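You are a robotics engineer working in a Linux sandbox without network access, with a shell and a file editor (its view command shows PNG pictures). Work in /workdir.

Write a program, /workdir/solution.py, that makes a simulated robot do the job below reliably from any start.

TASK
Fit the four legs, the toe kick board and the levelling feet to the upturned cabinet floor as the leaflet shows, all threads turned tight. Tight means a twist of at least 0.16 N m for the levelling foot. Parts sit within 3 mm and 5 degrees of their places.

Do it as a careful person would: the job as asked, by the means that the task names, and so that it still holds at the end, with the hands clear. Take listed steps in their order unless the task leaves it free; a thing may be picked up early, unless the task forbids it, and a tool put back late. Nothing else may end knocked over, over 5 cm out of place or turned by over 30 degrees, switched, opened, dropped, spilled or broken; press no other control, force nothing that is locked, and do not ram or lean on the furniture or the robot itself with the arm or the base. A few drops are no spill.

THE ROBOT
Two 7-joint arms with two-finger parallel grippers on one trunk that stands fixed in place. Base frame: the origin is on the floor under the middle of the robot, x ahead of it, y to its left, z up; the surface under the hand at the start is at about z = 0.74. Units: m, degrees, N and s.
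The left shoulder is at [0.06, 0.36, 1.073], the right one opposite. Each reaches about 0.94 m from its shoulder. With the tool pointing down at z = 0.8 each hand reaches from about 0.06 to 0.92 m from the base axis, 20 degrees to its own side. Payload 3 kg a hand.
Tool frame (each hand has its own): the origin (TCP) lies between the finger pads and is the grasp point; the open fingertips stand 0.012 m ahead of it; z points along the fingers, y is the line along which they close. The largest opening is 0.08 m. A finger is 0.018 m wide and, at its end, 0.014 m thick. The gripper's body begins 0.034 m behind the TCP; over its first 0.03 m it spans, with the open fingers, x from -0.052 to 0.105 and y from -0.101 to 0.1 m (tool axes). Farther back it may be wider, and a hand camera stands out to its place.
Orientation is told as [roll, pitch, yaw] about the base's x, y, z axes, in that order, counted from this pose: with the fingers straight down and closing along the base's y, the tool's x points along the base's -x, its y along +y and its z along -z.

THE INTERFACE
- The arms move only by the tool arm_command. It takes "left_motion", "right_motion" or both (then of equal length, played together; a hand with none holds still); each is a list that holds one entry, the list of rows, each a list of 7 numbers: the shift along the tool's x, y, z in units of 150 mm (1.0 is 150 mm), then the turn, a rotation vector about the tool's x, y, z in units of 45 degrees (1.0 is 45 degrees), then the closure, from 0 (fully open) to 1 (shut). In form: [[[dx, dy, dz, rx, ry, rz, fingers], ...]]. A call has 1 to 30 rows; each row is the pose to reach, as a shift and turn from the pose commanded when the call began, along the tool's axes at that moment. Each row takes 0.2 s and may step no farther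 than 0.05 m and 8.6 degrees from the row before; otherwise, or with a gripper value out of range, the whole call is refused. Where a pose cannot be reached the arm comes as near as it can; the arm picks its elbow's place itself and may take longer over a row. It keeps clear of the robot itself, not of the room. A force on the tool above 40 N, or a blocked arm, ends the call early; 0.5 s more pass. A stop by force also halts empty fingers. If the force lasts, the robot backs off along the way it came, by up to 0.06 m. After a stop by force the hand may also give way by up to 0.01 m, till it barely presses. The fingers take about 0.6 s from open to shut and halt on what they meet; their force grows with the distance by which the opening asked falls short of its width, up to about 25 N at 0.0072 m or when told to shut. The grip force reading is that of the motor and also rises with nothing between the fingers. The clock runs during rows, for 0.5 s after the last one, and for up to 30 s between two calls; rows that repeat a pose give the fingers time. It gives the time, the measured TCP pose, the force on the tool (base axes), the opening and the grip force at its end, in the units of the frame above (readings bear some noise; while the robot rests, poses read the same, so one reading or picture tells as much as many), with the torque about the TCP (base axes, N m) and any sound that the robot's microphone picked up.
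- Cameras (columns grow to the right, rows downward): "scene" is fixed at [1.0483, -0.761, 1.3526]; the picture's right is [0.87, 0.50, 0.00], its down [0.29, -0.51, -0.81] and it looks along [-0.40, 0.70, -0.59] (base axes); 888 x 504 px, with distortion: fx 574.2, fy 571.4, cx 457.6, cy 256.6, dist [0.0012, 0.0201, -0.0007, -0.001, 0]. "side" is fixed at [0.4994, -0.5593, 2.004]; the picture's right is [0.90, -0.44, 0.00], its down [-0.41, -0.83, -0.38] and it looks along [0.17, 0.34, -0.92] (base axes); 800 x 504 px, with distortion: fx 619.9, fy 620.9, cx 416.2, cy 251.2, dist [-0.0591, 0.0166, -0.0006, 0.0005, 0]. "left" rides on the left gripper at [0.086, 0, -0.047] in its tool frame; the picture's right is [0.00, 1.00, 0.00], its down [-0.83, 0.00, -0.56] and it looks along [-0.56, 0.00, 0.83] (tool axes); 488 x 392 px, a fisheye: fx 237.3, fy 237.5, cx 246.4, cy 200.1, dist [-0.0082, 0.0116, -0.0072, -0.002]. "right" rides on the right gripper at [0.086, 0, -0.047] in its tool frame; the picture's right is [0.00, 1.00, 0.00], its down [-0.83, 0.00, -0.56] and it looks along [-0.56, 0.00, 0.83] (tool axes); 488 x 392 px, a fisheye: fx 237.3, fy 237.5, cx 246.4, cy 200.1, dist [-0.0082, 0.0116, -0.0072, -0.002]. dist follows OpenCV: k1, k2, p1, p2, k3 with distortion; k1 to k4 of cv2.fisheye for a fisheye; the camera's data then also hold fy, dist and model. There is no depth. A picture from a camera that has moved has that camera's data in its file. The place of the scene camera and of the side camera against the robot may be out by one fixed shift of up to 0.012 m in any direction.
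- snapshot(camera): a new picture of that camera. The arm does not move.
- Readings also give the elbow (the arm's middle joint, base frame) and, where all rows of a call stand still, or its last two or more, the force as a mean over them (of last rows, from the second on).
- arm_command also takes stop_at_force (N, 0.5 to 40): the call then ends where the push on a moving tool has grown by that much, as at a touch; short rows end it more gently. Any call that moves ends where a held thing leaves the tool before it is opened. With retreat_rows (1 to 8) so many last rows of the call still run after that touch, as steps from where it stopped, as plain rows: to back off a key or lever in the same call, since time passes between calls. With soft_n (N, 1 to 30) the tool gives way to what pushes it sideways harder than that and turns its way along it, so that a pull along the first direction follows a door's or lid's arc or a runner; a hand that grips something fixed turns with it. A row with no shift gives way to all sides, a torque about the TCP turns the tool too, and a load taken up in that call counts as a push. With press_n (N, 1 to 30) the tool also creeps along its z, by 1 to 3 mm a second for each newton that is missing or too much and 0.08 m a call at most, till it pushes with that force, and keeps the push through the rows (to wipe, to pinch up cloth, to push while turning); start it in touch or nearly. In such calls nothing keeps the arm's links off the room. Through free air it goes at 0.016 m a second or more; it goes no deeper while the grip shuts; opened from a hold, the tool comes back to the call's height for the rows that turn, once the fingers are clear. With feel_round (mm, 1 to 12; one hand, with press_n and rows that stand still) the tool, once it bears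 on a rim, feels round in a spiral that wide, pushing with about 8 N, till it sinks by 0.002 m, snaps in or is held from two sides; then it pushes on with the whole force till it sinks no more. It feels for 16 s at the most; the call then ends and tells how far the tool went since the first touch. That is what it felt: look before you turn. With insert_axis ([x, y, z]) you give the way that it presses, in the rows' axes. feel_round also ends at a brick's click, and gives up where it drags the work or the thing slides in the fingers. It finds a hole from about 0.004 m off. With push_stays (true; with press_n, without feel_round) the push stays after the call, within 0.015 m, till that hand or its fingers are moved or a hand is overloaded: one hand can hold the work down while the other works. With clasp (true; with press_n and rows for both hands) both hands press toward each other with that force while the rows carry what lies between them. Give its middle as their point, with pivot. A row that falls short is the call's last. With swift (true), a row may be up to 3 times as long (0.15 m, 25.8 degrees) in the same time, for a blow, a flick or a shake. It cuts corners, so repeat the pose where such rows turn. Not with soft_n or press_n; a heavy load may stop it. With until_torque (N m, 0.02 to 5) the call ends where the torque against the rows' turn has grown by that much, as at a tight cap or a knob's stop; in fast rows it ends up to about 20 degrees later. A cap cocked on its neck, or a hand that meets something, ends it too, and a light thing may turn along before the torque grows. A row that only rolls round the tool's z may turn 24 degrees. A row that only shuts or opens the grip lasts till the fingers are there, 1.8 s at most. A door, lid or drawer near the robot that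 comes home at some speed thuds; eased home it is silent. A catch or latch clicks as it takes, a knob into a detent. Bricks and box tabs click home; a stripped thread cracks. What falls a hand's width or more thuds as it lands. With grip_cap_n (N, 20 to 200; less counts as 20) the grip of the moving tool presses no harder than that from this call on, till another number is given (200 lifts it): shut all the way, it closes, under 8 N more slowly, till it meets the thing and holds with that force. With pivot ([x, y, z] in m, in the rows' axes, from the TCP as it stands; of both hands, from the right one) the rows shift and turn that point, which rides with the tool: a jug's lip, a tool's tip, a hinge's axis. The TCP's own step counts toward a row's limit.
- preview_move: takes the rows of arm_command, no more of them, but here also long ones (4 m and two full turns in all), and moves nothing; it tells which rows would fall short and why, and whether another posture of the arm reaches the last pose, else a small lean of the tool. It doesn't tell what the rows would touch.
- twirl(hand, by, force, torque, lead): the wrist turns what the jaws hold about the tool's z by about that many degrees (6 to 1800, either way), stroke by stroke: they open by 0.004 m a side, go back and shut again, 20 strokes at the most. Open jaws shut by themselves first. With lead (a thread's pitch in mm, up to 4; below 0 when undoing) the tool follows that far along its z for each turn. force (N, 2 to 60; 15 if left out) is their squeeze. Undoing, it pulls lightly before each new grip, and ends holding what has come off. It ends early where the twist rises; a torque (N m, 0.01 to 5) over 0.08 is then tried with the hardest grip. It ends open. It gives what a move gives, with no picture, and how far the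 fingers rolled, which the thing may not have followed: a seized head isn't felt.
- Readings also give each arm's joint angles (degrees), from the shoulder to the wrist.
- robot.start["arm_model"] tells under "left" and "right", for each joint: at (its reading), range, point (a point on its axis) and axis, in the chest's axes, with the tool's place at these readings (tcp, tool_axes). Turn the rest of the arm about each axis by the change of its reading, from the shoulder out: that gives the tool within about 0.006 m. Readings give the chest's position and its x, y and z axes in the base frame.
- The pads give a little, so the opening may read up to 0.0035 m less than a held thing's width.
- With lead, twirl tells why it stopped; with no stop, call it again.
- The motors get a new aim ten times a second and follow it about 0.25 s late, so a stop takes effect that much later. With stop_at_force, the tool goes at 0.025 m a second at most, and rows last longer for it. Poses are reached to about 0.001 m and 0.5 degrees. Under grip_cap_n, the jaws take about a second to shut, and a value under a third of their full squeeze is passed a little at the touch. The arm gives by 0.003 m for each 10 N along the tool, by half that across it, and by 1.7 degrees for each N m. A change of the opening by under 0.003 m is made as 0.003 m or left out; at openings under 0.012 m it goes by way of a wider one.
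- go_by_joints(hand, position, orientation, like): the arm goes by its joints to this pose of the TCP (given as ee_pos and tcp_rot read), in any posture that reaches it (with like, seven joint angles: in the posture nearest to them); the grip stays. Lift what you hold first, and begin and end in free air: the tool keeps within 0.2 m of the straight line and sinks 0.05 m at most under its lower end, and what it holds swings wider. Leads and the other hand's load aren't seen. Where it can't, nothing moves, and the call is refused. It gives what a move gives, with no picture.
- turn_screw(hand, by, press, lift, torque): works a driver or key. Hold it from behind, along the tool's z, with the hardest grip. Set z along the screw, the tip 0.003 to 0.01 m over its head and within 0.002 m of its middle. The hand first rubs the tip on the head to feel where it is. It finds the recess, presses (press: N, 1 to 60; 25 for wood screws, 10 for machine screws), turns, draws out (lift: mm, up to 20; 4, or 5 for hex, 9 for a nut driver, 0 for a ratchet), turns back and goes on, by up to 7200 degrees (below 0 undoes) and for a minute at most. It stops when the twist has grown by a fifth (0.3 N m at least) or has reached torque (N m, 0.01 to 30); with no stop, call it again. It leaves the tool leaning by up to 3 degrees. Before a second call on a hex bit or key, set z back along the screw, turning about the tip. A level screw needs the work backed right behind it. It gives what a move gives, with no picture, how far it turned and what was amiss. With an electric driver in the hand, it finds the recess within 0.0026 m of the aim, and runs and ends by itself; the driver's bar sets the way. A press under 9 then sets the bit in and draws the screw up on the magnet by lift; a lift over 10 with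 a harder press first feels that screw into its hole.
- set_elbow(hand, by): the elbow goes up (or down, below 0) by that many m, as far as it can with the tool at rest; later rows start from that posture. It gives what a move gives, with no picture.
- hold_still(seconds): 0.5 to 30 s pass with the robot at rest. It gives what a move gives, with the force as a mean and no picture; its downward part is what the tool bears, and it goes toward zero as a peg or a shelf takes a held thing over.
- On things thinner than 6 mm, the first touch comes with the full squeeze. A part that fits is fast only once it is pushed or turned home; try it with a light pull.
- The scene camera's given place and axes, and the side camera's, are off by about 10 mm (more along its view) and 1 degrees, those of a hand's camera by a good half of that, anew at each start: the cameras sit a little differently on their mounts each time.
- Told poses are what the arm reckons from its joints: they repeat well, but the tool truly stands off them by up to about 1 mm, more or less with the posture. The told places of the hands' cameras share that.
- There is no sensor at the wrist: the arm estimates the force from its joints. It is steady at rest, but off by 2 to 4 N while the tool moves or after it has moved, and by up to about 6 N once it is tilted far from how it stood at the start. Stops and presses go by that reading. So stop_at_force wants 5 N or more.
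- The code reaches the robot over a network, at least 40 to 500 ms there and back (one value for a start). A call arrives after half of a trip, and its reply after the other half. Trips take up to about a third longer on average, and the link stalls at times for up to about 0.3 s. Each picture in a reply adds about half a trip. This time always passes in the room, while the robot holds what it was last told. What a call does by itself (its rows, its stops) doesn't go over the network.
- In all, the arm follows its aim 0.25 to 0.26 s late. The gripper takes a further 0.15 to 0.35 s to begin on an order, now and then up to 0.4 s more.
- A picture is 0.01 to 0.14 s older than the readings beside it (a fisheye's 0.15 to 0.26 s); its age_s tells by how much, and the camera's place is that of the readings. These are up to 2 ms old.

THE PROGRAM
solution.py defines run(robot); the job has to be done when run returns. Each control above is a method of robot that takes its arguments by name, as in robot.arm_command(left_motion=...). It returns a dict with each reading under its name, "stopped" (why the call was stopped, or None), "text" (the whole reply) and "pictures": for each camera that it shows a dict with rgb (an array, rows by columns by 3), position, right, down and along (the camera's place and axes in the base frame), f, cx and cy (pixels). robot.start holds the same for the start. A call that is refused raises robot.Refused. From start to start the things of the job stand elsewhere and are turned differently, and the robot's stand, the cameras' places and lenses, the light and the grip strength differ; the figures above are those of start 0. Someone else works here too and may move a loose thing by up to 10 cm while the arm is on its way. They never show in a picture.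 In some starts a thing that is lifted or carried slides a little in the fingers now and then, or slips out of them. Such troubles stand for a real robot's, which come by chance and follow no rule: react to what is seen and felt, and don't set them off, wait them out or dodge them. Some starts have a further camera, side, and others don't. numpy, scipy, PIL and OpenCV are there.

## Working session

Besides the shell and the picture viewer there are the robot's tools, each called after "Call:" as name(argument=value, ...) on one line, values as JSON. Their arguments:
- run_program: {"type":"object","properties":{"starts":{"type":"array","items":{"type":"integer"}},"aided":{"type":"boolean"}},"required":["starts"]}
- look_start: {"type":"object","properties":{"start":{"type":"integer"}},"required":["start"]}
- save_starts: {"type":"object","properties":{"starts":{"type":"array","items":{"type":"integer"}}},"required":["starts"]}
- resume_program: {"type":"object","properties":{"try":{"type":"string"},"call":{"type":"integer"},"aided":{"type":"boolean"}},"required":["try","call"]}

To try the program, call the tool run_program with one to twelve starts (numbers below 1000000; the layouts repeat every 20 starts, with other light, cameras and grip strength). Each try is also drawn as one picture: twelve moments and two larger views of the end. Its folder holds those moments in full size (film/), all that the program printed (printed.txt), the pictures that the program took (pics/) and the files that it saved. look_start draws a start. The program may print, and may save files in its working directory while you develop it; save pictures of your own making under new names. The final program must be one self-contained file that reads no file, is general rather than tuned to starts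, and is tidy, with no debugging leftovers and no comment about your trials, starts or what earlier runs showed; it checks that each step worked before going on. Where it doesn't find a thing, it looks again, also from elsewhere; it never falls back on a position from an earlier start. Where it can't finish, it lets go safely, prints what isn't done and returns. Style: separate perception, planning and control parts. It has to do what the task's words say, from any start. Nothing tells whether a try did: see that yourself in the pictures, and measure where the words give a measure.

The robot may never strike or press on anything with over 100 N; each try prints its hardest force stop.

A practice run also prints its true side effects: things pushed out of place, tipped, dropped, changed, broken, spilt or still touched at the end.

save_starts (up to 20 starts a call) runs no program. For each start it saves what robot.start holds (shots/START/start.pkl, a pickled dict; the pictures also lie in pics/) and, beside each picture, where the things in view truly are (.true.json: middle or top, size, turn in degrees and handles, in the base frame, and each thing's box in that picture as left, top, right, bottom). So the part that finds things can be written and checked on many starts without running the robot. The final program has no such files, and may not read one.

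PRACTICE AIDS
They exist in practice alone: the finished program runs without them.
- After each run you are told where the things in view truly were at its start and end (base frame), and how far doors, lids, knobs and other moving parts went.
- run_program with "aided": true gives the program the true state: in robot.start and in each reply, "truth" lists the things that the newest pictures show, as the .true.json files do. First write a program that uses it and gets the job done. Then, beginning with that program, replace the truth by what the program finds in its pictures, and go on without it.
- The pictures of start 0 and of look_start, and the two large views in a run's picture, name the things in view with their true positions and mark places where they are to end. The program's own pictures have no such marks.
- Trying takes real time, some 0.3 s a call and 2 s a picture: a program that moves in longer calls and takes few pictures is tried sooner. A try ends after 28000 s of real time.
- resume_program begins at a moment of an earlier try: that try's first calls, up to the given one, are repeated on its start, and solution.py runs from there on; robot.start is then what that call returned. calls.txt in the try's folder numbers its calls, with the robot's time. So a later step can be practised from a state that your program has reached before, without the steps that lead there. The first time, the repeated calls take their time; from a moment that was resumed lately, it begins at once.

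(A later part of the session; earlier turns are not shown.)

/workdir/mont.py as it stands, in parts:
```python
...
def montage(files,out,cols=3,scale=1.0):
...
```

Call:
run_program(starts=[1,2,3,4,5,6], aided=true)

```text
start 1: the program ran to its end; ended at 369 s after 203 calls; force stops 0; side effects: none; picture: runs/010_start1/film.png
truly, at the start (base frame, m): cabinet floor middle [0.788, -0.225, 0.76], turned -88.0 degrees; cabinet leg middle [0.655, 0.135, 0.798], turned -90.0 degrees; cabinet leg middle [0.725, 0.135, 0.798], turned -90.0 degrees; cabinet leg middle [0.795, 0.135, 0.798], turned -90.0 degrees; cabinet leg middle [0.865, 0.135, 0.798], turned -90.0 degrees; toe kick board middle [0.76, -0.473, 0.794], turned 180.0 degrees; levelling foot middle [0.655, 0.065, 0.765], turned -90.0 degrees; levelling foot middle [0.725, 0.065, 0.765], turned -90.0 degrees; levelling foot middle [0.795, 0.065, 0.765], turned -90.0 degrees; levelling foot middle [0.865, 0.065, 0.765], turned -90.0 degrees
truly, at the end (base frame, m): cabinet floor middle [0.702, -0.209, 0.76], turned -90.0 degrees; cabinet leg middle [0.778, -0.314, 0.808], turned -92.0 degrees; cabinet leg middle [0.627, -0.315, 0.808], turned -89.0 degrees; cabinet leg middle [0.777, -0.104, 0.808], turned -90.0 degrees; cabinet leg middle [0.627, -0.105, 0.808], turned -90.0 degrees; toe kick board middle [0.79, -0.209, 0.804], turned -90.0 degrees; levelling foot middle [0.778, -0.314, 0.849], turned -19.0 degrees; levelling foot middle [0.627, -0.315, 0.86], turned -90.0 degrees; levelling foot middle [0.627, -0.105, 0.86], turned -90.0 degrees; levelling foot middle [0.777, -0.104, 0.86], turned -92.0 degrees

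start 2: the program ran to its end; ended at 399 s after 203 calls; force stops 0; side effects: none; picture: runs/010_start2/film.png
truly, at the start (base frame, m): cabinet floor middle [0.752, -0.207, 0.76], turned -85.0 degrees; cabinet leg middle [0.655, 0.135, 0.798], turned -90.0 degrees; cabinet leg middle [0.725, 0.135, 0.798], turned -90.0 degrees; cabinet leg middle [0.795, 0.135, 0.798], turned -90.0 degrees; cabinet leg middle [0.865, 0.135, 0.798], turned -90.0 degrees; toe kick board middle [0.76, -0.473, 0.794], turned 180.0 degrees; levelling foot middle [0.655, 0.065, 0.765], turned -90.0 degrees; levelling foot middle [0.725, 0.065, 0.765], turned -90.0 degrees; levelling foot middle [0.795, 0.065, 0.765], turned -90.0 degrees; levelling foot middle [0.865, 0.065, 0.765], turned -90.0 degrees
truly, at the end (base frame, m): cabinet floor middle [0.702, -0.21, 0.76], turned -90.0 degrees; cabinet leg middle [0.777, -0.315, 0.808], turned -92.0 degrees; cabinet leg middle [0.627, -0.315, 0.808], turned -90.0 degrees; cabinet leg middle [0.778, -0.105, 0.808], turned -90.0 degrees; cabinet leg middle [0.627, -0.105, 0.808], turned -90.0 degrees; toe kick board middle [0.79, -0.21, 0.804], turned -90.0 degrees; levelling foot middle [0.777, -0.315, 0.849], turned -19.0 degrees; levelling foot middle [0.627, -0.315, 0.86], turned -90.0 degrees; levelling foot middle [0.627, -0.105, 0.86], turned -90.0 degrees; levelling foot middle [0.778, -0.105, 0.86], turned -90.0 degrees

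start 3: the program ran to its end; ended at 376 s after 203 calls; force stops 0; side effects: none; picture: runs/010_start3/film.png
truly, at the start (base frame, m): cabinet floor middle [0.764, -0.153, 0.76], turned -103.0 degrees; cabinet leg middle [0.655, 0.135, 0.798], turned -90.0 degrees; cabinet leg middle [0.725, 0.135, 0.798], turned -90.0 degrees; cabinet leg middle [0.795, 0.135, 0.798], turned -90.0 degrees; cabinet leg middle [0.865, 0.135, 0.798], turned -90.0 degrees; toe kick board middle [0.76, -0.473, 0.794], turned 180.0 degrees; levelling foot middle [0.655, 0.065, 0.765], turned -90.0 degrees; levelling foot middle [0.725, 0.065, 0.765], turned -90.0 degrees; levelling foot middle [0.795, 0.065, 0.765], turned -90.0 degrees; levelling foot middle [0.865, 0.065, 0.765], turned -90.0 degrees
truly, at the end (base frame, m): cabinet floor middle [0.703, -0.211, 0.76], turned -90.0 degrees; cabinet leg middle [0.778, -0.316, 0.808], turned -92.0 degrees; cabinet leg middle [0.627, -0.316, 0.808], turned -91.0 degrees; cabinet leg middle [0.778, -0.106, 0.808], turned -90.0 degrees; cabinet leg middle [0.628, -0.106, 0.808], turned -91.0 degrees; toe kick board middle [0.79, -0.211, 0.804], turned -90.0 degrees; levelling foot middle [0.778, -0.316, 0.849], turned -13.0 degrees; levelling foot middle [0.627, -0.316, 0.86], turned -90.0 degrees; levelling foot middle [0.628, -0.106, 0.86], turned -98.0 degrees; levelling foot middle [0.778, -0.106, 0.86], turned -90.0 degrees

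start 4: the program ran to its end; ended at 342 s after 203 calls; force stops 0; side effects: none; picture: runs/010_start4/film.png
truly, at the start (base frame, m): cabinet floor middle [0.82, -0.198, 0.76], turned -79.0 degrees; cabinet leg middle [0.655, 0.135, 0.798], turned -90.0 degrees; cabinet leg middle [0.725, 0.135, 0.798], turned -90.0 degrees; cabinet leg middle [0.795, 0.135, 0.798], turned -90.0 degrees; cabinet leg middle [0.865, 0.135, 0.798], turned -90.0 degrees; toe kick board middle [0.76, -0.472, 0.794], turned -180.0 degrees; levelling foot middle [0.655, 0.065, 0.765], turned -90.0 degrees; levelling foot middle [0.725, 0.065, 0.765], turned -90.0 degrees; levelling foot middle [0.795, 0.065, 0.765], turned -90.0 degrees; levelling foot middle [0.865, 0.065, 0.765], turned -90.0 degrees
truly, at the end (base frame, m): cabinet floor middle [0.703, -0.21, 0.76], turned -90.0 degrees; cabinet leg middle [0.778, -0.315, 0.808], turned -90.0 degrees; cabinet leg middle [0.628, -0.315, 0.808], turned -90.0 degrees; cabinet leg middle [0.777, -0.105, 0.808], turned -90.0 degrees; cabinet leg middle [0.627, -0.105, 0.808], turned -90.0 degrees; toe kick board middle [0.79, -0.21, 0.806], turned -90.0 degrees; levelling foot middle [0.778, -0.315, 0.86], turned 150.0 degrees; levelling foot middle [0.628, -0.315, 0.86], turned -90.0 degrees; levelling foot middle [0.627, -0.105, 0.86], turned -90.0 degrees; levelling foot middle [0.777, -0.105, 0.86], turned -90.0 degrees

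start 5: the program ran to its end; ended at 351 s after 203 calls; force stops 0; side effects: none; picture: runs/010_start5/film.png
truly, at the start (base frame, m): cabinet floor middle [0.728, -0.185, 0.76], turned -84.0 degrees; cabinet leg middle [0.655, 0.135, 0.798], turned -90.0 degrees; cabinet leg middle [0.725, 0.135, 0.798], turned -90.0 degrees; cabinet leg middle [0.795, 0.135, 0.798], turned -90.0 degrees; cabinet leg middle [0.865, 0.135, 0.798], turned -90.0 degrees; toe kick board middle [0.76, -0.472, 0.794], turned -180.0 degrees; levelling foot middle [0.655, 0.065, 0.765], turned -90.0 degrees; levelling foot middle [0.725, 0.065, 0.765], turned -90.0 degrees; levelling foot middle [0.795, 0.065, 0.765], turned -90.0 degrees; levelling foot middle [0.865, 0.065, 0.765], turned -90.0 degrees
truly, at the end (base frame, m): cabinet floor middle [0.701, -0.21, 0.76], turned -90.0 degrees; cabinet leg middle [0.776, -0.315, 0.808], turned -90.0 degrees; cabinet leg middle [0.626, -0.316, 0.808], turned -90.0 degrees; cabinet leg middle [0.775, -0.105, 0.808], turned -90.0 degrees; cabinet leg middle [0.625, -0.106, 0.808], turned -89.0 degrees; toe kick board middle [0.788, -0.209, 0.804], turned -90.0 degrees; levelling foot middle [0.776, -0.315, 0.849], turned -12.0 degrees; levelling foot middle [0.626, -0.316, 0.86], turned -90.0 degrees; levelling foot middle [0.625, -0.106, 0.86], turned -90.0 degrees; levelling foot middle [0.775, -0.105, 0.86], turned -90.0 degrees

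start 6: the program ran to its end; ended at 391 s after 203 calls; force stops 0; side effects: none; picture: runs/010_start6/film.png
truly, at the start (base frame, m): cabinet floor middle [0.746, -0.179, 0.76], turned -87.0 degrees; cabinet leg middle [0.655, 0.135, 0.798], turned -90.0 degrees; cabinet leg middle [0.725, 0.135, 0.798], turned -90.0 degrees; cabinet leg middle [0.795, 0.135, 0.798], turned -90.0 degrees; cabinet leg middle [0.865, 0.135, 0.798], turned -90.0 degrees; toe kick board middle [0.76, -0.473, 0.794], turned 180.0 degrees; levelling foot middle [0.655, 0.065, 0.765], turned -90.0 degrees; levelling foot middle [0.725, 0.065, 0.765], turned -90.0 degrees; levelling foot middle [0.795, 0.065, 0.765], turned -90.0 degrees; levelling foot middle [0.865, 0.065, 0.765], turned -90.0 degrees
truly, at the end (base frame, m): cabinet floor middle [0.703, -0.21, 0.76], turned -90.0 degrees; cabinet leg middle [0.779, -0.314, 0.808], turned -92.0 degrees; cabinet leg middle [0.628, -0.315, 0.808], turned -90.0 degrees; cabinet leg middle [0.778, -0.105, 0.808], turned -90.0 degrees; cabinet leg middle [0.627, -0.105, 0.808], turned -90.0 degrees; toe kick board middle [0.791, -0.209, 0.804], turned -90.0 degrees; levelling foot middle [0.779, -0.314, 0.849], turned -17.0 degrees; levelling foot middle [0.628, -0.315, 0.86], turned -90.0 degrees; levelling foot middle [0.627, -0.105, 0.86], turned -90.0 degrees; levelling foot middle [0.778, -0.105, 0.86], turned -87.0 degrees
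```

```bash
cd /workdir; ls runs/010_start1; cat > surv.py <<'EOF'
import sys,re,glob,numpy as np
for d in sys.argv[1:]:
    print(d,end=': ')
    for l in open(d+'/out.txt'):
        m=re.match(r'## (\w+) (lifted|carried|hover) t ([\d.]+) \[(.*)\] (\S+) (\S+) w (\S+)',l)
        if m:
            v=np.array(m[4].split(),float); n=m[1][:3]; ref={'leg':[0,0,-24],'boa':None,'foo':[0,0,-19.5]}[n]
            bad=abs(v[2]+28)>2 if ref is None else np.abs(v-ref).max()>2.6
            if bad or float(m[6])>1: print('|',m[1],m[2],v,m[5],m[6],m[7],end=' ')
        if 'unseen' in l or 'short' in l or 'sound' in l or 'heard' in l: print('|',l.strip()[:150],end=' ')
    fl=re.findall(r'## \w+ floor (.*)',open(d+'/out.txt').read()); print('floor',fl[0],fl[4],fl[5])
    t=open(d+'/out.txt').read(); i=t.find('## twirl'); print('   ',t[i:i+330].split('\ngrip')[0].replace('\n',''))
EOF
python3 surv.py runs/010_start?; grep -B8 -A3 'board done' runs/010_start4/out.txt | cut -c1-150
```

```text
calls.txt
film
film.png
log.pkl
out.txt
pics
printed.txt
solution.py
runs/010_start1: floor [0.788, -0.225, 0.76] -88.0 [0.788, -0.225, 0.76] -88.0 [0.702, -0.209, 0.76] -90.0
    ## twirl t 281.5 right [0.7767, -0.3141, 0.8672] [0.0, -0.6, -110.3] F [-2.4, 0.3, 0.2] Mz 0.07 w 0.0735 0.1      ['fingers rolled: 1010.0', 'strokes: 7']
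runs/010_start2: floor [0.752, -0.207, 0.76] -85.0 [0.752, -0.207, 0.76] -85.0 [0.702, -0.21, 0.76] -90.0
    ## twirl t 301.3 right [0.7765, -0.3148, 0.8679] [0.5, 0.0, -111.0] F [1.9, 1.2, -0.5] Mz 0.04 w 0.0734 0.1      ['fingers rolled: 1010.0', 'strokes: 7']
runs/010_start3: | ['left hand out of reach, approached as far as the arm can: row 2 (row 2: the arm is stretched; short by 0.017 m and 0.0 degrees)'] floor [0.764, -0.153, 0.76] -103.0 [0.764, -0.153, 0.76] -103.0 [0.703, -0.211, 0.76] -90.0
    ## twirl t 287.2 right [0.7783, -0.3162, 0.8701] [-0.1, 0.0, -109.7] F [0.7, -1.5, 2.3] Mz -0.06 w 0.0728 0.0      ['fingers rolled: 1010.0', 'strokes: 7']
runs/010_start4: | ['left hand out of reach, approached as far as the arm can: row 3 (row 3: the arm is stretched; short by 0.017 m and 0.0 degrees)'] floor [0.82, -0.198, 0.76] -79.0 [0.82, -0.198, 0.76] -79.0 [0.703, -0.21, 0.76] -90.0
    ## twirl t 248.4 right [0.7796, -0.3172, 0.8902] [-0.6, 0.1, 69.2] F [-1.3, 0.9, 2.8] Mz 0.03 w 0.0328 0.4 the grip shut on nothing     ['fingers rolled: 110.0', 'strokes: 2', 'stopped: the grip shut on nothing']
runs/010_start5: floor [0.728, -0.185, 0.76] -84.0 [0.728, -0.185, 0.76] -84.0 [0.701, -0.211, 0.76] -90.0
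    ## twirl t 267.6 right [0.775, -0.314, 0.8701] [0.9, -0.1, -110.0] F [-0.1, -0.9, 2.5] Mz 0.05 w 0.0731 0.1      ['fingers rolled: 1010.0', 'strokes: 7']
runs/010_start6: | ['left hand out of reach, approached as far as the arm can: row 3 (row 3: the arm is stretched; short by 0.009 m and 0.0 degrees)'] | foot3 lifted [  0.7  -0.6 -24.6] -87.0 0 0.0476 | foot3 carried [  0.3   0.4 -24. ] -87.0 0 0.0476 | foot3 hover [  0.6   0.3 -24.6] -87.0 0 0.0476 floor [0.746, -0.179, 0.76] -87.0 [0.746, -0.179, 0.76] -87.0 [0.703, -0.21, 0.76] -90.0
    ## twirl t 295.1 right [0.7785, -0.3149, 0.8691] [-0.4, 0.3, -109.7] F [-0.3, 1.2, 0.2] Mz 0.19 w 0.0732 0.0      ['fingers rolled: 1010.0', 'strokes: 7']
at[0.8185, -0.21, 0.95] t 189.8 right [0.8187, -0.2104, 0.9511] [0.1, -0.1, 90.2] F [0.0, 1.1, -2.7] Mz 0.07 w 0.012 42.8 
## board carried t 189.8 [-27.7  -0.6 -28.1] -90.0 0 w 0.012
at[0.8185, -0.21, 0.9] t 193.3 right [0.8185, -0.2097, 0.8996] [0.1, -0.1, 90.2] F [0.9, 0.8, -4.1] Mz -0.08 w 0.012 43.2 
## board hover t 193.3 [-27.5  -0.3 -27.6] -90.0 0 w 0.012
rel t 196.6 right [0.8187, -0.2103, 0.8564] [0.1, -0.1, 90.2] F [0.5, 0.1, -1.9] Mz -0.08 w 0.012 43.2 stopped in row 2 (right hand): the force on the
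grip t 197.9 right [0.8187, -0.2102, 0.8565] [0.1, -0.1, 90.2] F [-0.7, -0.6, -0.2] Mz 0.11 w 0.04 0.1 
rel t 199.2 right [0.8186, -0.2105, 0.9564] [0.1, -0.1, 90.2] F [0.9, -1.2, -1.7] Mz 0.04 w 0.04 0.0 
grip t 200.5 right [0.8186, -0.2102, 0.9567] [0.1, -0.1, 90.2] F [0.7, 0.7, -0.9] Mz 0.06 w 0.08 0.1 
## board done t 200.5 [ -26.6   -0.8 -144.7] -90.0 9 w 0.08
at[0.655, 0.065, 0.93] t 204.5 right [0.6561, 0.0659, 0.9286] [-0.2, -0.1, 0.0] F [1.3, -1.0, -0.2] Mz -0.02 w 0.08 0.1 
at[0.655, 0.065, 0.84] t 207.9 right [0.655, 0.0651, 0.8401] [-0.2, -0.1, 0.0] F [-0.9, 1.1, -0.2] Mz 0.12 w 0.08 0.1 
## foot0 pre t 207.9 [  0.   -0.1 -75.1] -90.0 0 w 0.08
```

Call:
run_program(starts=[7,9,10,14,15,18,19,26], aided=true)

```text
start 7: the program ran to its end; ended at 393 s after 203 calls; force stops 0; side effects: none; picture: runs/011_start7/film.png
truly, at the start (base frame, m): cabinet floor middle [0.768, -0.173, 0.76], turned -87.0 degrees; cabinet leg middle [0.655, 0.135, 0.798], turned -90.0 degrees; cabinet leg middle [0.725, 0.135, 0.798], turned -90.0 degrees; cabinet leg middle [0.795, 0.135, 0.798], turned -90.0 degrees; cabinet leg middle [0.865, 0.135, 0.798], turned -90.0 degrees; toe kick board middle [0.76, -0.473, 0.794], turned 180.0 degrees; levelling foot middle [0.655, 0.065, 0.765], turned -90.0 degrees; levelling foot middle [0.725, 0.065, 0.765], turned -90.0 degrees; levelling foot middle [0.795, 0.065, 0.765], turned -90.0 degrees; levelling foot middle [0.865, 0.065, 0.765], turned -90.0 degrees
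truly, at the end (base frame, m): cabinet floor middle [0.703, -0.21, 0.76], turned -90.0 degrees; cabinet leg middle [0.778, -0.316, 0.808], turned -91.0 degrees; cabinet leg middle [0.628, -0.315, 0.808], turned -90.0 degrees; cabinet leg middle [0.778, -0.105, 0.808], turned -90.0 degrees; cabinet leg middle [0.628, -0.105, 0.808], turned -91.0 degrees; toe kick board middle [0.791, -0.211, 0.809], turned -90.0 degrees; levelling foot middle [0.778, -0.316, 0.849], turned -18.0 degrees; levelling foot middle [0.628, -0.315, 0.86], turned -90.0 degrees; levelling foot middle [0.628, -0.105, 0.86], turned -90.0 degrees; levelling foot middle [0.778, -0.105, 0.86], turned -90.0 degrees

start 9: the program ran to its end; ended at 315 s after 203 calls; force stops 0; side effects: none; picture: runs/011_start9/film.png
truly, at the start (base frame, m): cabinet floor middle [0.751, -0.239, 0.76], turned -76.0 degrees; cabinet leg middle [0.655, 0.135, 0.798], turned -90.0 degrees; cabinet leg middle [0.725, 0.135, 0.798], turned -90.0 degrees; cabinet leg middle [0.795, 0.135, 0.798], turned -90.0 degrees; cabinet leg middle [0.865, 0.135, 0.798], turned -90.0 degrees; toe kick board middle [0.76, -0.473, 0.794], turned 180.0 degrees; levelling foot middle [0.655, 0.065, 0.765], turned -90.0 degrees; levelling foot middle [0.725, 0.065, 0.765], turned -90.0 degrees; levelling foot middle [0.795, 0.065, 0.765], turned -90.0 degrees; levelling foot middle [0.865, 0.065, 0.765], turned -90.0 degrees
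truly, at the end (base frame, m): cabinet floor middle [0.7, -0.209, 0.76], turned -90.0 degrees; cabinet leg middle [0.778, -0.316, 0.809], turned -90.0 degrees; cabinet leg middle [0.625, -0.314, 0.808], turned -90.0 degrees; cabinet leg middle [0.778, -0.106, 0.809], turned -90.0 degrees; cabinet leg middle [0.625, -0.104, 0.808], turned -90.0 degrees; toe kick board middle [0.791, -0.212, 0.822], turned -90.0 degrees; levelling foot middle [0.782, -0.319, 0.861], turned 151.0 degrees; levelling foot middle [0.625, -0.314, 0.86], turned -90.0 degrees; levelling foot middle [0.625, -0.104, 0.86], turned -90.0 degrees; levelling foot middle [0.697, -0.13, 0.775], turned 149.0 degrees

start 10: the program ran to its end; ended at 379 s after 203 calls; force stops 0; side effects: none; picture: runs/011_start10/film.png
truly, at the start (base frame, m): cabinet floor middle [0.786, -0.174, 0.76], turned -63.0 degrees; cabinet leg middle [0.655, 0.135, 0.798], turned -90.0 degrees; cabinet leg middle [0.725, 0.135, 0.798], turned -90.0 degrees; cabinet leg middle [0.795, 0.135, 0.798], turned -90.0 degrees; cabinet leg middle [0.865, 0.135, 0.798], turned -90.0 degrees; toe kick board middle [0.76, -0.473, 0.794], turned 180.0 degrees; levelling foot middle [0.655, 0.065, 0.765], turned -90.0 degrees; levelling foot middle [0.725, 0.065, 0.765], turned -90.0 degrees; levelling foot middle [0.795, 0.065, 0.765], turned -90.0 degrees; levelling foot middle [0.865, 0.065, 0.765], turned -90.0 degrees
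truly, at the end (base frame, m): cabinet floor middle [0.702, -0.209, 0.76], turned -89.0 degrees; cabinet leg middle [0.778, -0.313, 0.808], turned -91.0 degrees; cabinet leg middle [0.628, -0.314, 0.808], turned -89.0 degrees; cabinet leg middle [0.776, -0.103, 0.808], turned -89.0 degrees; cabinet leg middle [0.625, -0.105, 0.808], turned -89.0 degrees; toe kick board middle [0.789, -0.207, 0.804], turned -89.0 degrees; levelling foot middle [0.778, -0.313, 0.849], turned -19.0 degrees; levelling foot middle [0.628, -0.314, 0.86], turned -90.0 degrees; levelling foot middle [0.625, -0.105, 0.86], turned -90.0 degrees; levelling foot middle [0.776, -0.103, 0.86], turned -90.0 degrees

start 14: the program ran to its end; ended at 348 s after 199 calls; force stops 0; side effects: none; picture: runs/011_start14/film.png
truly, at the start (base frame, m): cabinet floor middle [0.742, -0.221, 0.76], turned -72.0 degrees; cabinet leg middle [0.655, 0.135, 0.798], turned -90.0 degrees; cabinet leg middle [0.725, 0.135, 0.798], turned -90.0 degrees; cabinet leg middle [0.795, 0.135, 0.798], turned -90.0 degrees; cabinet leg middle [0.865, 0.135, 0.798], turned -90.0 degrees; toe kick board middle [0.76, -0.473, 0.794], turned 180.0 degrees; levelling foot middle [0.655, 0.065, 0.765], turned -90.0 degrees; levelling foot middle [0.725, 0.065, 0.765], turned -90.0 degrees; levelling foot middle [0.795, 0.065, 0.765], turned -90.0 degrees; levelling foot middle [0.865, 0.065, 0.765], turned -90.0 degrees
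truly, at the end (base frame, m): cabinet floor middle [0.702, -0.21, 0.76], turned -90.0 degrees; cabinet leg middle [0.777, -0.315, 0.808], turned -90.0 degrees; cabinet leg middle [0.627, -0.316, 0.808], turned -90.0 degrees; cabinet leg middle [0.776, -0.104, 0.808], turned -89.0 degrees; cabinet leg middle [0.626, -0.106, 0.808], turned -89.0 degrees; toe kick board middle [0.76, -0.428, 0.773], turned 164.0 degrees; levelling foot middle [0.777, -0.315, 0.848], turned -18.0 degrees; levelling foot middle [0.627, -0.316, 0.86], turned -85.0 degrees; levelling foot middle [0.626, -0.106, 0.86], turned -90.0 degrees; levelling foot middle [0.776, -0.104, 0.86], turned -90.0 degrees

start 15: the program ran to its end; ended at 275 s after 188 calls; force stops 2, the hardest at 48 N; side effects: none; picture: runs/011_start15/film.png
truly, at the start (base frame, m): cabinet floor middle [0.767, -0.201, 0.76], turned -114.0 degrees; cabinet leg middle [0.655, 0.135, 0.798], turned -90.0 degrees; cabinet leg middle [0.725, 0.135, 0.798], turned -90.0 degrees; cabinet leg middle [0.795, 0.135, 0.798], turned -90.0 degrees; cabinet leg middle [0.865, 0.135, 0.798], turned -90.0 degrees; toe kick board middle [0.76, -0.473, 0.794], turned 180.0 degrees; levelling foot middle [0.655, 0.065, 0.765], turned -90.0 degrees; levelling foot middle [0.725, 0.065, 0.765], turned -90.0 degrees; levelling foot middle [0.795, 0.065, 0.765], turned -90.0 degrees; levelling foot middle [0.865, 0.065, 0.765], turned -90.0 degrees
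truly, at the end (base frame, m): cabinet floor middle [0.708, -0.216, 0.76], turned -94.0 degrees; cabinet leg middle [0.656, 0.136, 0.798], turned -90.0 degrees; cabinet leg middle [0.626, -0.315, 0.808], turned -95.0 degrees; cabinet leg middle [0.797, -0.037, 0.764], turned 86.0 degrees; cabinet leg middle [0.641, -0.106, 0.808], turned -94.0 degrees; toe kick board middle [0.795, -0.222, 0.804], turned -94.0 degrees; levelling foot middle [0.655, 0.065, 0.765], turned -90.0 degrees; levelling foot middle [0.626, -0.315, 0.86], turned -90.0 degrees; levelling foot middle [0.704, -0.025, 0.757], turned -113.0 degrees; levelling foot middle [0.914, -0.031, 0.757], turned -1.0 degrees

start 18: the program ran to its end; ended at 378 s after 202 calls; force stops 1, the hardest at 40 N; side effects: none; picture: runs/011_start18/film.png
truly, at the start (base frame, m): cabinet floor middle [0.776, -0.198, 0.76], turned -108.0 degrees; cabinet leg middle [0.655, 0.135, 0.798], turned -90.0 degrees; cabinet leg middle [0.725, 0.135, 0.798], turned -90.0 degrees; cabinet leg middle [0.795, 0.135, 0.798], turned -90.0 degrees; cabinet leg middle [0.865, 0.135, 0.798], turned -90.0 degrees; toe kick board middle [0.76, -0.473, 0.794], turned 180.0 degrees; levelling foot middle [0.655, 0.065, 0.765], turned -90.0 degrees; levelling foot middle [0.725, 0.065, 0.765], turned -90.0 degrees; levelling foot middle [0.795, 0.065, 0.765], turned -90.0 degrees; levelling foot middle [0.865, 0.065, 0.765], turned -90.0 degrees
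truly, at the end (base frame, m): cabinet floor middle [0.704, -0.211, 0.76], turned -91.0 degrees; cabinet leg middle [0.776, -0.318, 0.808], turned -92.0 degrees; cabinet leg middle [0.627, -0.315, 0.808], turned -91.0 degrees; cabinet leg middle [0.873, -0.109, 0.764], turned -98.0 degrees; cabinet leg middle [0.632, -0.104, 0.808], turned -91.0 degrees; toe kick board middle [0.789, -0.213, 0.805], turned -90.0 degrees; levelling foot middle [0.776, -0.318, 0.849], turned -17.0 degrees; levelling foot middle [0.627, -0.315, 0.86], turned -90.0 degrees; levelling foot middle [0.632, -0.104, 0.86], turned -90.0 degrees; levelling foot middle [0.769, -0.111, 0.81], turned -90.0 degrees

start 19: the program ran to its end; ended at 357 s after 203 calls; force stops 0; side effects: none; picture: runs/011_start19/film.png
truly, at the start (base frame, m): cabinet floor middle [0.763, -0.176, 0.76], turned -67.0 degrees; cabinet leg middle [0.655, 0.135, 0.798], turned -90.0 degrees; cabinet leg middle [0.725, 0.135, 0.798], turned -90.0 degrees; cabinet leg middle [0.795, 0.135, 0.798], turned -90.0 degrees; cabinet leg middle [0.865, 0.135, 0.798], turned -90.0 degrees; toe kick board middle [0.76, -0.473, 0.794], turned 180.0 degrees; levelling foot middle [0.655, 0.065, 0.765], turned -90.0 degrees; levelling foot middle [0.725, 0.065, 0.765], turned -90.0 degrees; levelling foot middle [0.795, 0.065, 0.765], turned -90.0 degrees; levelling foot middle [0.865, 0.065, 0.765], turned -90.0 degrees
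truly, at the end (base frame, m): cabinet floor middle [0.701, -0.209, 0.76], turned -90.0 degrees; cabinet leg middle [0.777, -0.314, 0.808], turned -91.0 degrees; cabinet leg middle [0.627, -0.314, 0.808], turned -90.0 degrees; cabinet leg middle [0.776, -0.104, 0.808], turned -90.0 degrees; cabinet leg middle [0.626, -0.104, 0.808], turned -90.0 degrees; toe kick board middle [0.789, -0.209, 0.804], turned -90.0 degrees; levelling foot middle [0.777, -0.314, 0.849], turned -18.0 degrees; levelling foot middle [0.627, -0.314, 0.86], turned -90.0 degrees; levelling foot middle [0.626, -0.104, 0.86], turned -90.0 degrees; levelling foot middle [0.776, -0.104, 0.86], turned -90.0 degrees

start 26: the program ran to its end; ended at 419 s after 199 calls; force stops 0; side effects: none; picture: runs/011_start26/film.png
truly, at the start (base frame, m): cabinet floor middle [0.746, -0.179, 0.76], turned -87.0 degrees; cabinet leg middle [0.655, 0.135, 0.798], turned -90.0 degrees; cabinet leg middle [0.725, 0.135, 0.798], turned -90.0 degrees; cabinet leg middle [0.795, 0.135, 0.798], turned -90.0 degrees; cabinet leg middle [0.865, 0.135, 0.798], turned -90.0 degrees; toe kick board middle [0.76, -0.473, 0.794], turned 180.0 degrees; levelling foot middle [0.655, 0.065, 0.765], turned -90.0 degrees; levelling foot middle [0.725, 0.065, 0.765], turned -90.0 degrees; levelling foot middle [0.795, 0.065, 0.765], turned -90.0 degrees; levelling foot middle [0.865, 0.065, 0.765], turned -90.0 degrees
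truly, at the end (base frame, m): cabinet floor middle [0.703, -0.21, 0.76], turned -90.0 degrees; cabinet leg middle [0.778, -0.315, 0.808], turned -91.0 degrees; cabinet leg middle [0.628, -0.315, 0.808], turned -90.0 degrees; cabinet leg middle [0.777, -0.104, 0.808], turned -90.0 degrees; cabinet leg middle [0.627, -0.105, 0.808], turned -90.0 degrees; toe kick board middle [0.79, -0.476, 0.81], turned 180.0 degrees; levelling foot middle [0.778, -0.315, 0.848], turned -20.0 degrees; levelling foot middle [0.628, -0.315, 0.86], turned -90.0 degrees; levelling foot middle [0.627, -0.105, 0.86], turned -90.0 degrees; levelling foot middle [0.777, -0.104, 0.86], turned -90.0 degrees
```

```bash
cd /workdir; python3 surv.py runs/011_start* | cut -c1-900 | sed 's/left hand out of reach, approached as far as the arm can//'
```

```text
runs/011_start10: floor [0.786, -0.174, 0.76] -63.0 [0.786, -0.174, 0.76] -63.0 [0.701, -0.209, 0.76] -89.0
    ## twirl t 288.9 right [0.7775, -0.313, 0.8689] [0.7, -0.2, -109.8] F [-1.6, -0.6, 1.5] Mz 0.03 w 0.0734 0.0      ['fingers rolled: 1010.0', 'strokes: 7']
runs/011_start14: | board lifted [  -0.2   73.3 -175.3] 164.0 64 0.0 | board carried [ -57.6 -216.9 -176.1] 164.0 64 0.0 floor [0.742, -0.221, 0.76] -72.0 [0.742, -0.221, 0.76] -72.0 [0.702, -0.211, 0.76] -90.0
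    ## twirl t 263.9 right [0.7766, -0.3132, 0.8671] [0.0, 0.4, -109.8] F [-0.7, -1.8, -1.1] Mz 0.02 w 0.0735 0.0      ['fingers rolled: 1010.0', 'strokes: 7']
runs/011_start15: | leg0 lifted [  -0.2   -0.7 -143.5] -91.0 0 0.0 | leg0 carried [  20.   461.3 -141. ] -90.0 0 0.0 | [': row 7 (row 7: the arm is stretched; short by 0.03 m and 0.0 degrees)'] | ['left hand out of reach, approached as far as the arm can: row 1 (row 1: the arm is stretched; short by 0.025 m and 0.0 degrees)'] | foot0 lifted [   0.    -0.3 -164.9] -90.0 0 0.0 | foot0 carried [  20.5  391.  -164.1] -90.0 0 0.0 | ['heard: thud', 'stops so far: 2, the hardest at 48 N'] | foot2 carried [  16.9   58.8 -166.8] -129.0 83 0.0 | foot3 hover [  1.7   0.  -23.3] -88.0 1 0.0477 floor [0.767, -0.201, 0.76] -114.0 [0.767, -0.201, 0.76] -114.0 [0.708, -0.216, 0.76] -94.0
    
runs/011_start18: | [': row 7 (row 7: the arm is stretched; short by 0.005 m and 0.0 degrees)'] | ['left hand out of reach, approached as far as the arm can: row 1 (row 1: the arm is stretched; short by 0.01 m and 0.0 degrees)'] | foot3 lifted [ -0.7   0.1 -22.5] -92.0 0 0.0479 | foot3 carried [  0.2   0.3 -23.2] -92.0 0 0.0479 | ['left hand out of reach, approached as far as the arm can: row 1 (row 1: the arm is stretched; short by 0.036 m and 0.0 degrees)', 'stops so far: 1,  | foot3 hover [ -0.2   0.3 -22.9] -92.0 0 0.0479 floor [0.776, -0.198, 0.76] -108.0 [0.776, -0.198, 0.76] -108.0 [0.704, -0.211, 0.76] -91.0
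    ## twirl t 287.9 right [0.7771, -0.3188, 0.8697] [0.2, -0.1, -110.5] F [-0.3, 1.1, -0.1] Mz -0.04 w 0.0733 0.0      ['fingers rolled: 1010.0', 'strokes: 7']
runs/011_start19: floor [0.763, -0.176, 0.76] -67.0 [0.763, -0.176, 0.76] -67.0 [0.701, -0.209, 0.76] -90.0
    ## twirl t 273.0 right [0.7762, -0.3137, 0.8682] [-0.1, -0.3, -110.0] F [2.1, 1.6, -0.1] Mz 0.2 w 0.0734 0.1      ['fingers rolled: 1010.0', 'strokes: 7']
runs/011_start26: | leg0 lifted [  0.7   0.  -34.8] -90.0 0 0.0341 | leg0 carried [  0.1   0.7 -34.8] -90.0 0 0.0341 | leg0 hover [  0.5   0.1 -34.8] -90.0 0 0.0341 | [': row 3 (row 3: the arm is stretched; short by 0.017 m and 0.0 degrees)'] | board lifted [  30.    25.2 -141.1] 180.0 9 0.0 | board carried [ -28.8 -266.8 -139.4] 180.0 10 0.0 floor [0.746, -0.179, 0.76] -87.0 [0.746, -0.179, 0.76] -87.0 [0.703, -0.21, 0.76] -90.0
    ## twirl t 314.7 right [0.7773, -0.314, 0.8692] [0.1, 0.3, -110.3] F [0.1, -0.2, 0.6] Mz 0.07 w 0.0735 0.1      ['fingers rolled: 1010.0', 'strokes: 7']
runs/011_start7: | [': row 3 (row 3: the arm is stretched; short by 0.017 m and 0.0 degrees)'] floor [0.768, -0.173, 0.76] -87.0 [0.768, -0.173, 0.76] -87.0 [0.703, -0.21, 0.76] -90.0
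    ## twirl t 296.5 right [0.7772, -0.3147, 0.8699] [0.4, -0.5, -110.4] F [1.0, -2.2, -0.1] Mz 0.02 w 0.0733 0.1      ['fingers rolled: 1010.0', 'strokes: 7']
runs/011_start9: floor [0.751, -0.239, 0.76] -76.0 [0.751, -0.239, 0.76] -76.0 [0.7, -0.209, 0.76] -90.0
    ## twirl t 231.4 right [0.7716, -0.3128, 0.8936] [-0.1, 0.1, 70.4] F [0.0, -0.7, 1.0] Mz -0.01 w 0.0 0.0 the grip shut on nothing     ['fingers rolled: 110.0', 'strokes: 2', 'stopped: the grip shut on nothing']
```

```bash
cd /workdir
f(){ grep -B$3 -A1 "$2" runs/011_start$1/out.txt | sed 's/ Mz [-0-9.]*//' | cut -c1-210; echo; }; f 14 'board lifted' 4; f 26 'board lifted' 4; f 15 'leg0 lifted' 4; f 15 'foot0 lifted' 3;  f 15 'foot2 carried' 4; f 15 'leg2 hover' 6; f 18 'leg2 done' 9
```

```text
at[0.76, -0.501, 0.822] t 161.8 right [0.7599, -0.5012, 0.8218] [-0.1, -0.1, 0.1] F [-1.0, 0.5, -0.8] w 0.0798 0.1 
grip t 163.2 right [0.7597, -0.5004, 0.8216] [0.1, -0.1, 0.0] F [-0.2, 1.4, 0.6] w 0.0119 28.9 
rel t 164.7 right [0.7604, -0.5013, 0.8512] [-0.1, -0.1, 0.1] F [-0.4, -2.3, -2.4] w 0.0119 29.1 
at[0.76, -0.501, 0.95] t 165.9 right [0.7602, -0.5013, 0.9483] [0.0, 0.0, 0.1] F [0.1, -1.5, 0.3] w 0.0 22.6 stopped in row 4 (right hand): the held thing left the tool; the commanded pose is now the
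## board lifted t 165.9 [  -0.2   73.3 -175.3] 164.0 64 w 0.0
at[0.8175, -0.211, 0.95] t 170.9 right [0.8176, -0.2111, 0.9491] [-0.1, 0.1, 89.9] F [-0.7, 0.1, 0.7] w 0.0 22.2 

at[0.76, -0.501, 0.822] t 199.6 right [0.7602, -0.5014, 0.8221] [0.0, 0.2, 0.0] F [0.3, -0.3, 0.3] w 0.08 0.1 
grip t 201.5 right [0.7601, -0.5013, 0.8222] [0.0, 0.2, 0.0] F [-2.0, 0.6, 6.5] w 0.012 44.9 
rel t 203.3 right [0.7597, -0.5006, 0.8514] [0.0, 0.2, 0.0] F [0.3, -0.9, -3.4] w 0.012 44.8 
at[0.76, -0.501, 0.95] t 204.9 right [0.76, -0.5012, 0.9511] [0.0, 0.2, 0.0] F [0.2, -0.2, -1.1] w 0.0 34.7 stopped in row 4 (right hand): the held thing left the tool; the commanded pose is now the
## board lifted t 204.9 [  30.    25.2 -141.1] 180.0 9 w 0.0
at[0.8185, -0.21, 0.95] t 211.1 right [0.8188, -0.2092, 0.9494] [0.2, 0.2, 89.9] F [-0.8, 0.5, 0.1] w 0.0 35.1 

at[0.655, 0.135, 0.822] t 38.8 right [0.655, 0.1352, 0.8217] [0.0, 0.1, 0.1] F [-0.2, -0.2, 1.8] w 0.0797 0.1 
grip t 40.9 right [0.6549, 0.1352, 0.8221] [0.0, 0.1, 0.1] F [-0.1, 0.2, 1.9] w 0.0341 37.5 
rel t 42.5 right [0.6549, 0.135, 0.8474] [0.0, 0.1, 0.0] F [-0.1, 0.4, 0.1] w 0.0335 36.8 
at[0.655, 0.135, 0.94] t 43.6 right [0.6552, 0.1347, 0.9415] [0.1, -0.1, 0.1] F [-0.6, -1.6, 2.8] w 0.0 29.0 stopped in row 4 (right hand): the held thing left the tool; the commanded pose is now the
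## leg0 lifted t 43.6 [  -0.2   -0.7 -143.5] -91.0 0 w 0.0
at[0.7755, -0.326, 0.94] t 47.3 right [0.775, -0.3263, 0.939] [0.2, 0.0, -3.8] F [-0.1, -1.0, 0.7] w 0.0 28.8 

     ['stops so far: 2, the hardest at 48 N']
at[0.655, 0.065, 0.93] t 190.9 right [0.655, 0.0653, 0.9299] [1.9, -1.2, 0.6] F [-0.3, -0.7, 2.0] w 0.0 25.1 
     ['stops so far: 2, the hardest at 48 N']
## foot0 lifted t 190.9 [   0.    -0.3 -164.9] -90.0 0 w 0.0
at[0.7755, -0.326, 0.93] t 194.4 right [0.7745, -0.326, 0.9291] [1.9, -1.2, 0.6] F [0.3, 0.4, 1.7] w 0.0 24.9 

     ['stops so far: 2, the hardest at 48 N']
## foot2 lifted t 241.4 [ -0.3   0.4 -19.3] -90.0 0 w 0.048
at[0.6405, -0.106, 0.93] t 243.4 left [0.6771, -0.0668, 0.9308] [-0.1, -0.2, 0.0] F [0.0, 1.7, 0.3] w 0.0 26.3 stopped in row 5 (left hand): the held thing left the tool; the commanded pose is now the 
     ['heard: thud', 'stops so far: 2, the hardest at 48 N']
## foot2 carried t 243.4 [  16.9   58.8 -166.8] -129.0 83 w 0.0
## [0.708, -0.216, 0.76] -94.0

at[0.7901, -0.1165, 0.94] t 111.2 left [0.7901, -0.086, 0.9393] [0.3, -14.9, -23.5] F [-0.5, 1.2, -0.5] w 0.0335 37.0 
     ['left hand out of reach, approached as far as the arm can: row 7 (row 7: the arm is stretched; short by 0.03 m and 0.0 degrees)']
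## leg2 carried t 111.2 [ -0.1   0.  -23.3] -94.0 0 w 0.0335
## [0.708, -0.216, 0.76] -94.0
at[0.7902, -0.1165, 0.8633] t 113.2 left [0.7882, -0.092, 0.9192] [0.2, -15.2, -23.9] F [0.3, 1.4, -0.2] w 0.0335 37.2 
     ['left hand out of reach, approached as far as the arm can: row 1 (row 1: the arm is stretched; short by 0.025 m and 0.0 degrees)']
## leg2 hover t 113.2 [ -0.2   0.  -23.2] -94.0 0 w 0.0335
rel t 116.0 left [0.7876, -0.092, 0.869] [0.2, -15.2, -23.9] F [-0.5, 1.3, 0.1] w 0.0335 37.3 

     ['left hand out of reach, approached as far as the arm can: row 7 (row 7: the arm is stretched; short by 0.005 m and 0.0 degrees)']
## leg2 carried t 122.4 [ -0.4   0.6 -23.9] -91.0 0 w 0.0334
## [0.704, -0.211, 0.76] -91.0
at[0.7812, -0.1079, 0.8639] t 124.7 left [0.779, -0.1059, 0.8742] [-0.2, -15.1, -20.7] F [-2.5, 1.2, -0.1] w 0.0334 43.2 
     ['left hand out of reach, approached as far as the arm can: row 1 (row 1: the arm is stretched; short by 0.01 m and 0.0 degrees)']
## leg2 hover t 124.7 [  0.   -0.1 -24.2] -91.0 0 w 0.0334
rel t 127.5 left [0.7779, -0.1049, 0.849] [-0.1, -15.0, -20.7] F [-1.5, 1.2, -0.4] w 0.0334 43.1 stopped in row 3 (left hand): the force on the tool changed by as much as was asked; the c
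grip t 129.3 left [0.7778, -0.1056, 0.8486] [-0.2, -15.2, -20.6] F [-2.1, 1.3, -0.4] w 0.0798 0.1 
rel t 130.9 left [0.7771, -0.1051, 0.9486] [-0.2, -15.1, -20.6] F [-2.1, 0.9, 0.0] w 0.0798 0.0 
## leg2 done t 130.9 [  94.9   -3.9 -184.6] -98.0 99 w 0.0798
at[0.865, 0.135, 0.94] t 133.8 left [0.8671, 0.1341, 0.9412] [0.3, -14.9, -20.4] F [-2.2, 0.0, -0.7] w 0.0798 0.1 
```

```bash
cd /workdir; cat > lg.py <<'EOF'
import pickle,glob
def log(s): return pickle.load(open(glob.glob(f'/workdir/runs/01[01]_start{s}/log.pkl')[0],'rb'))
def ent(s,tag): return [e for e in log(s) if e['tag']==tag]
STARTS=[1,2,3,4,5,6,7,9,10,14,15,18,19,26]
EOF
python3 -c "
from lg import *; import mont
L=[(14,'board lifted'),(26,'board lifted'),(9,'board done'),(7,'foot1 done'),(15,'foot3 carried'),(18,'board done'),(9,'foot3 done'),(6,'foot3 hover')]
mont.montage([ent(s,t)[0]['pic']['rgb'][...,::-1].copy() for s,t in L],'pics/m.png',4,0.9)"
```

```text
(no output)
```

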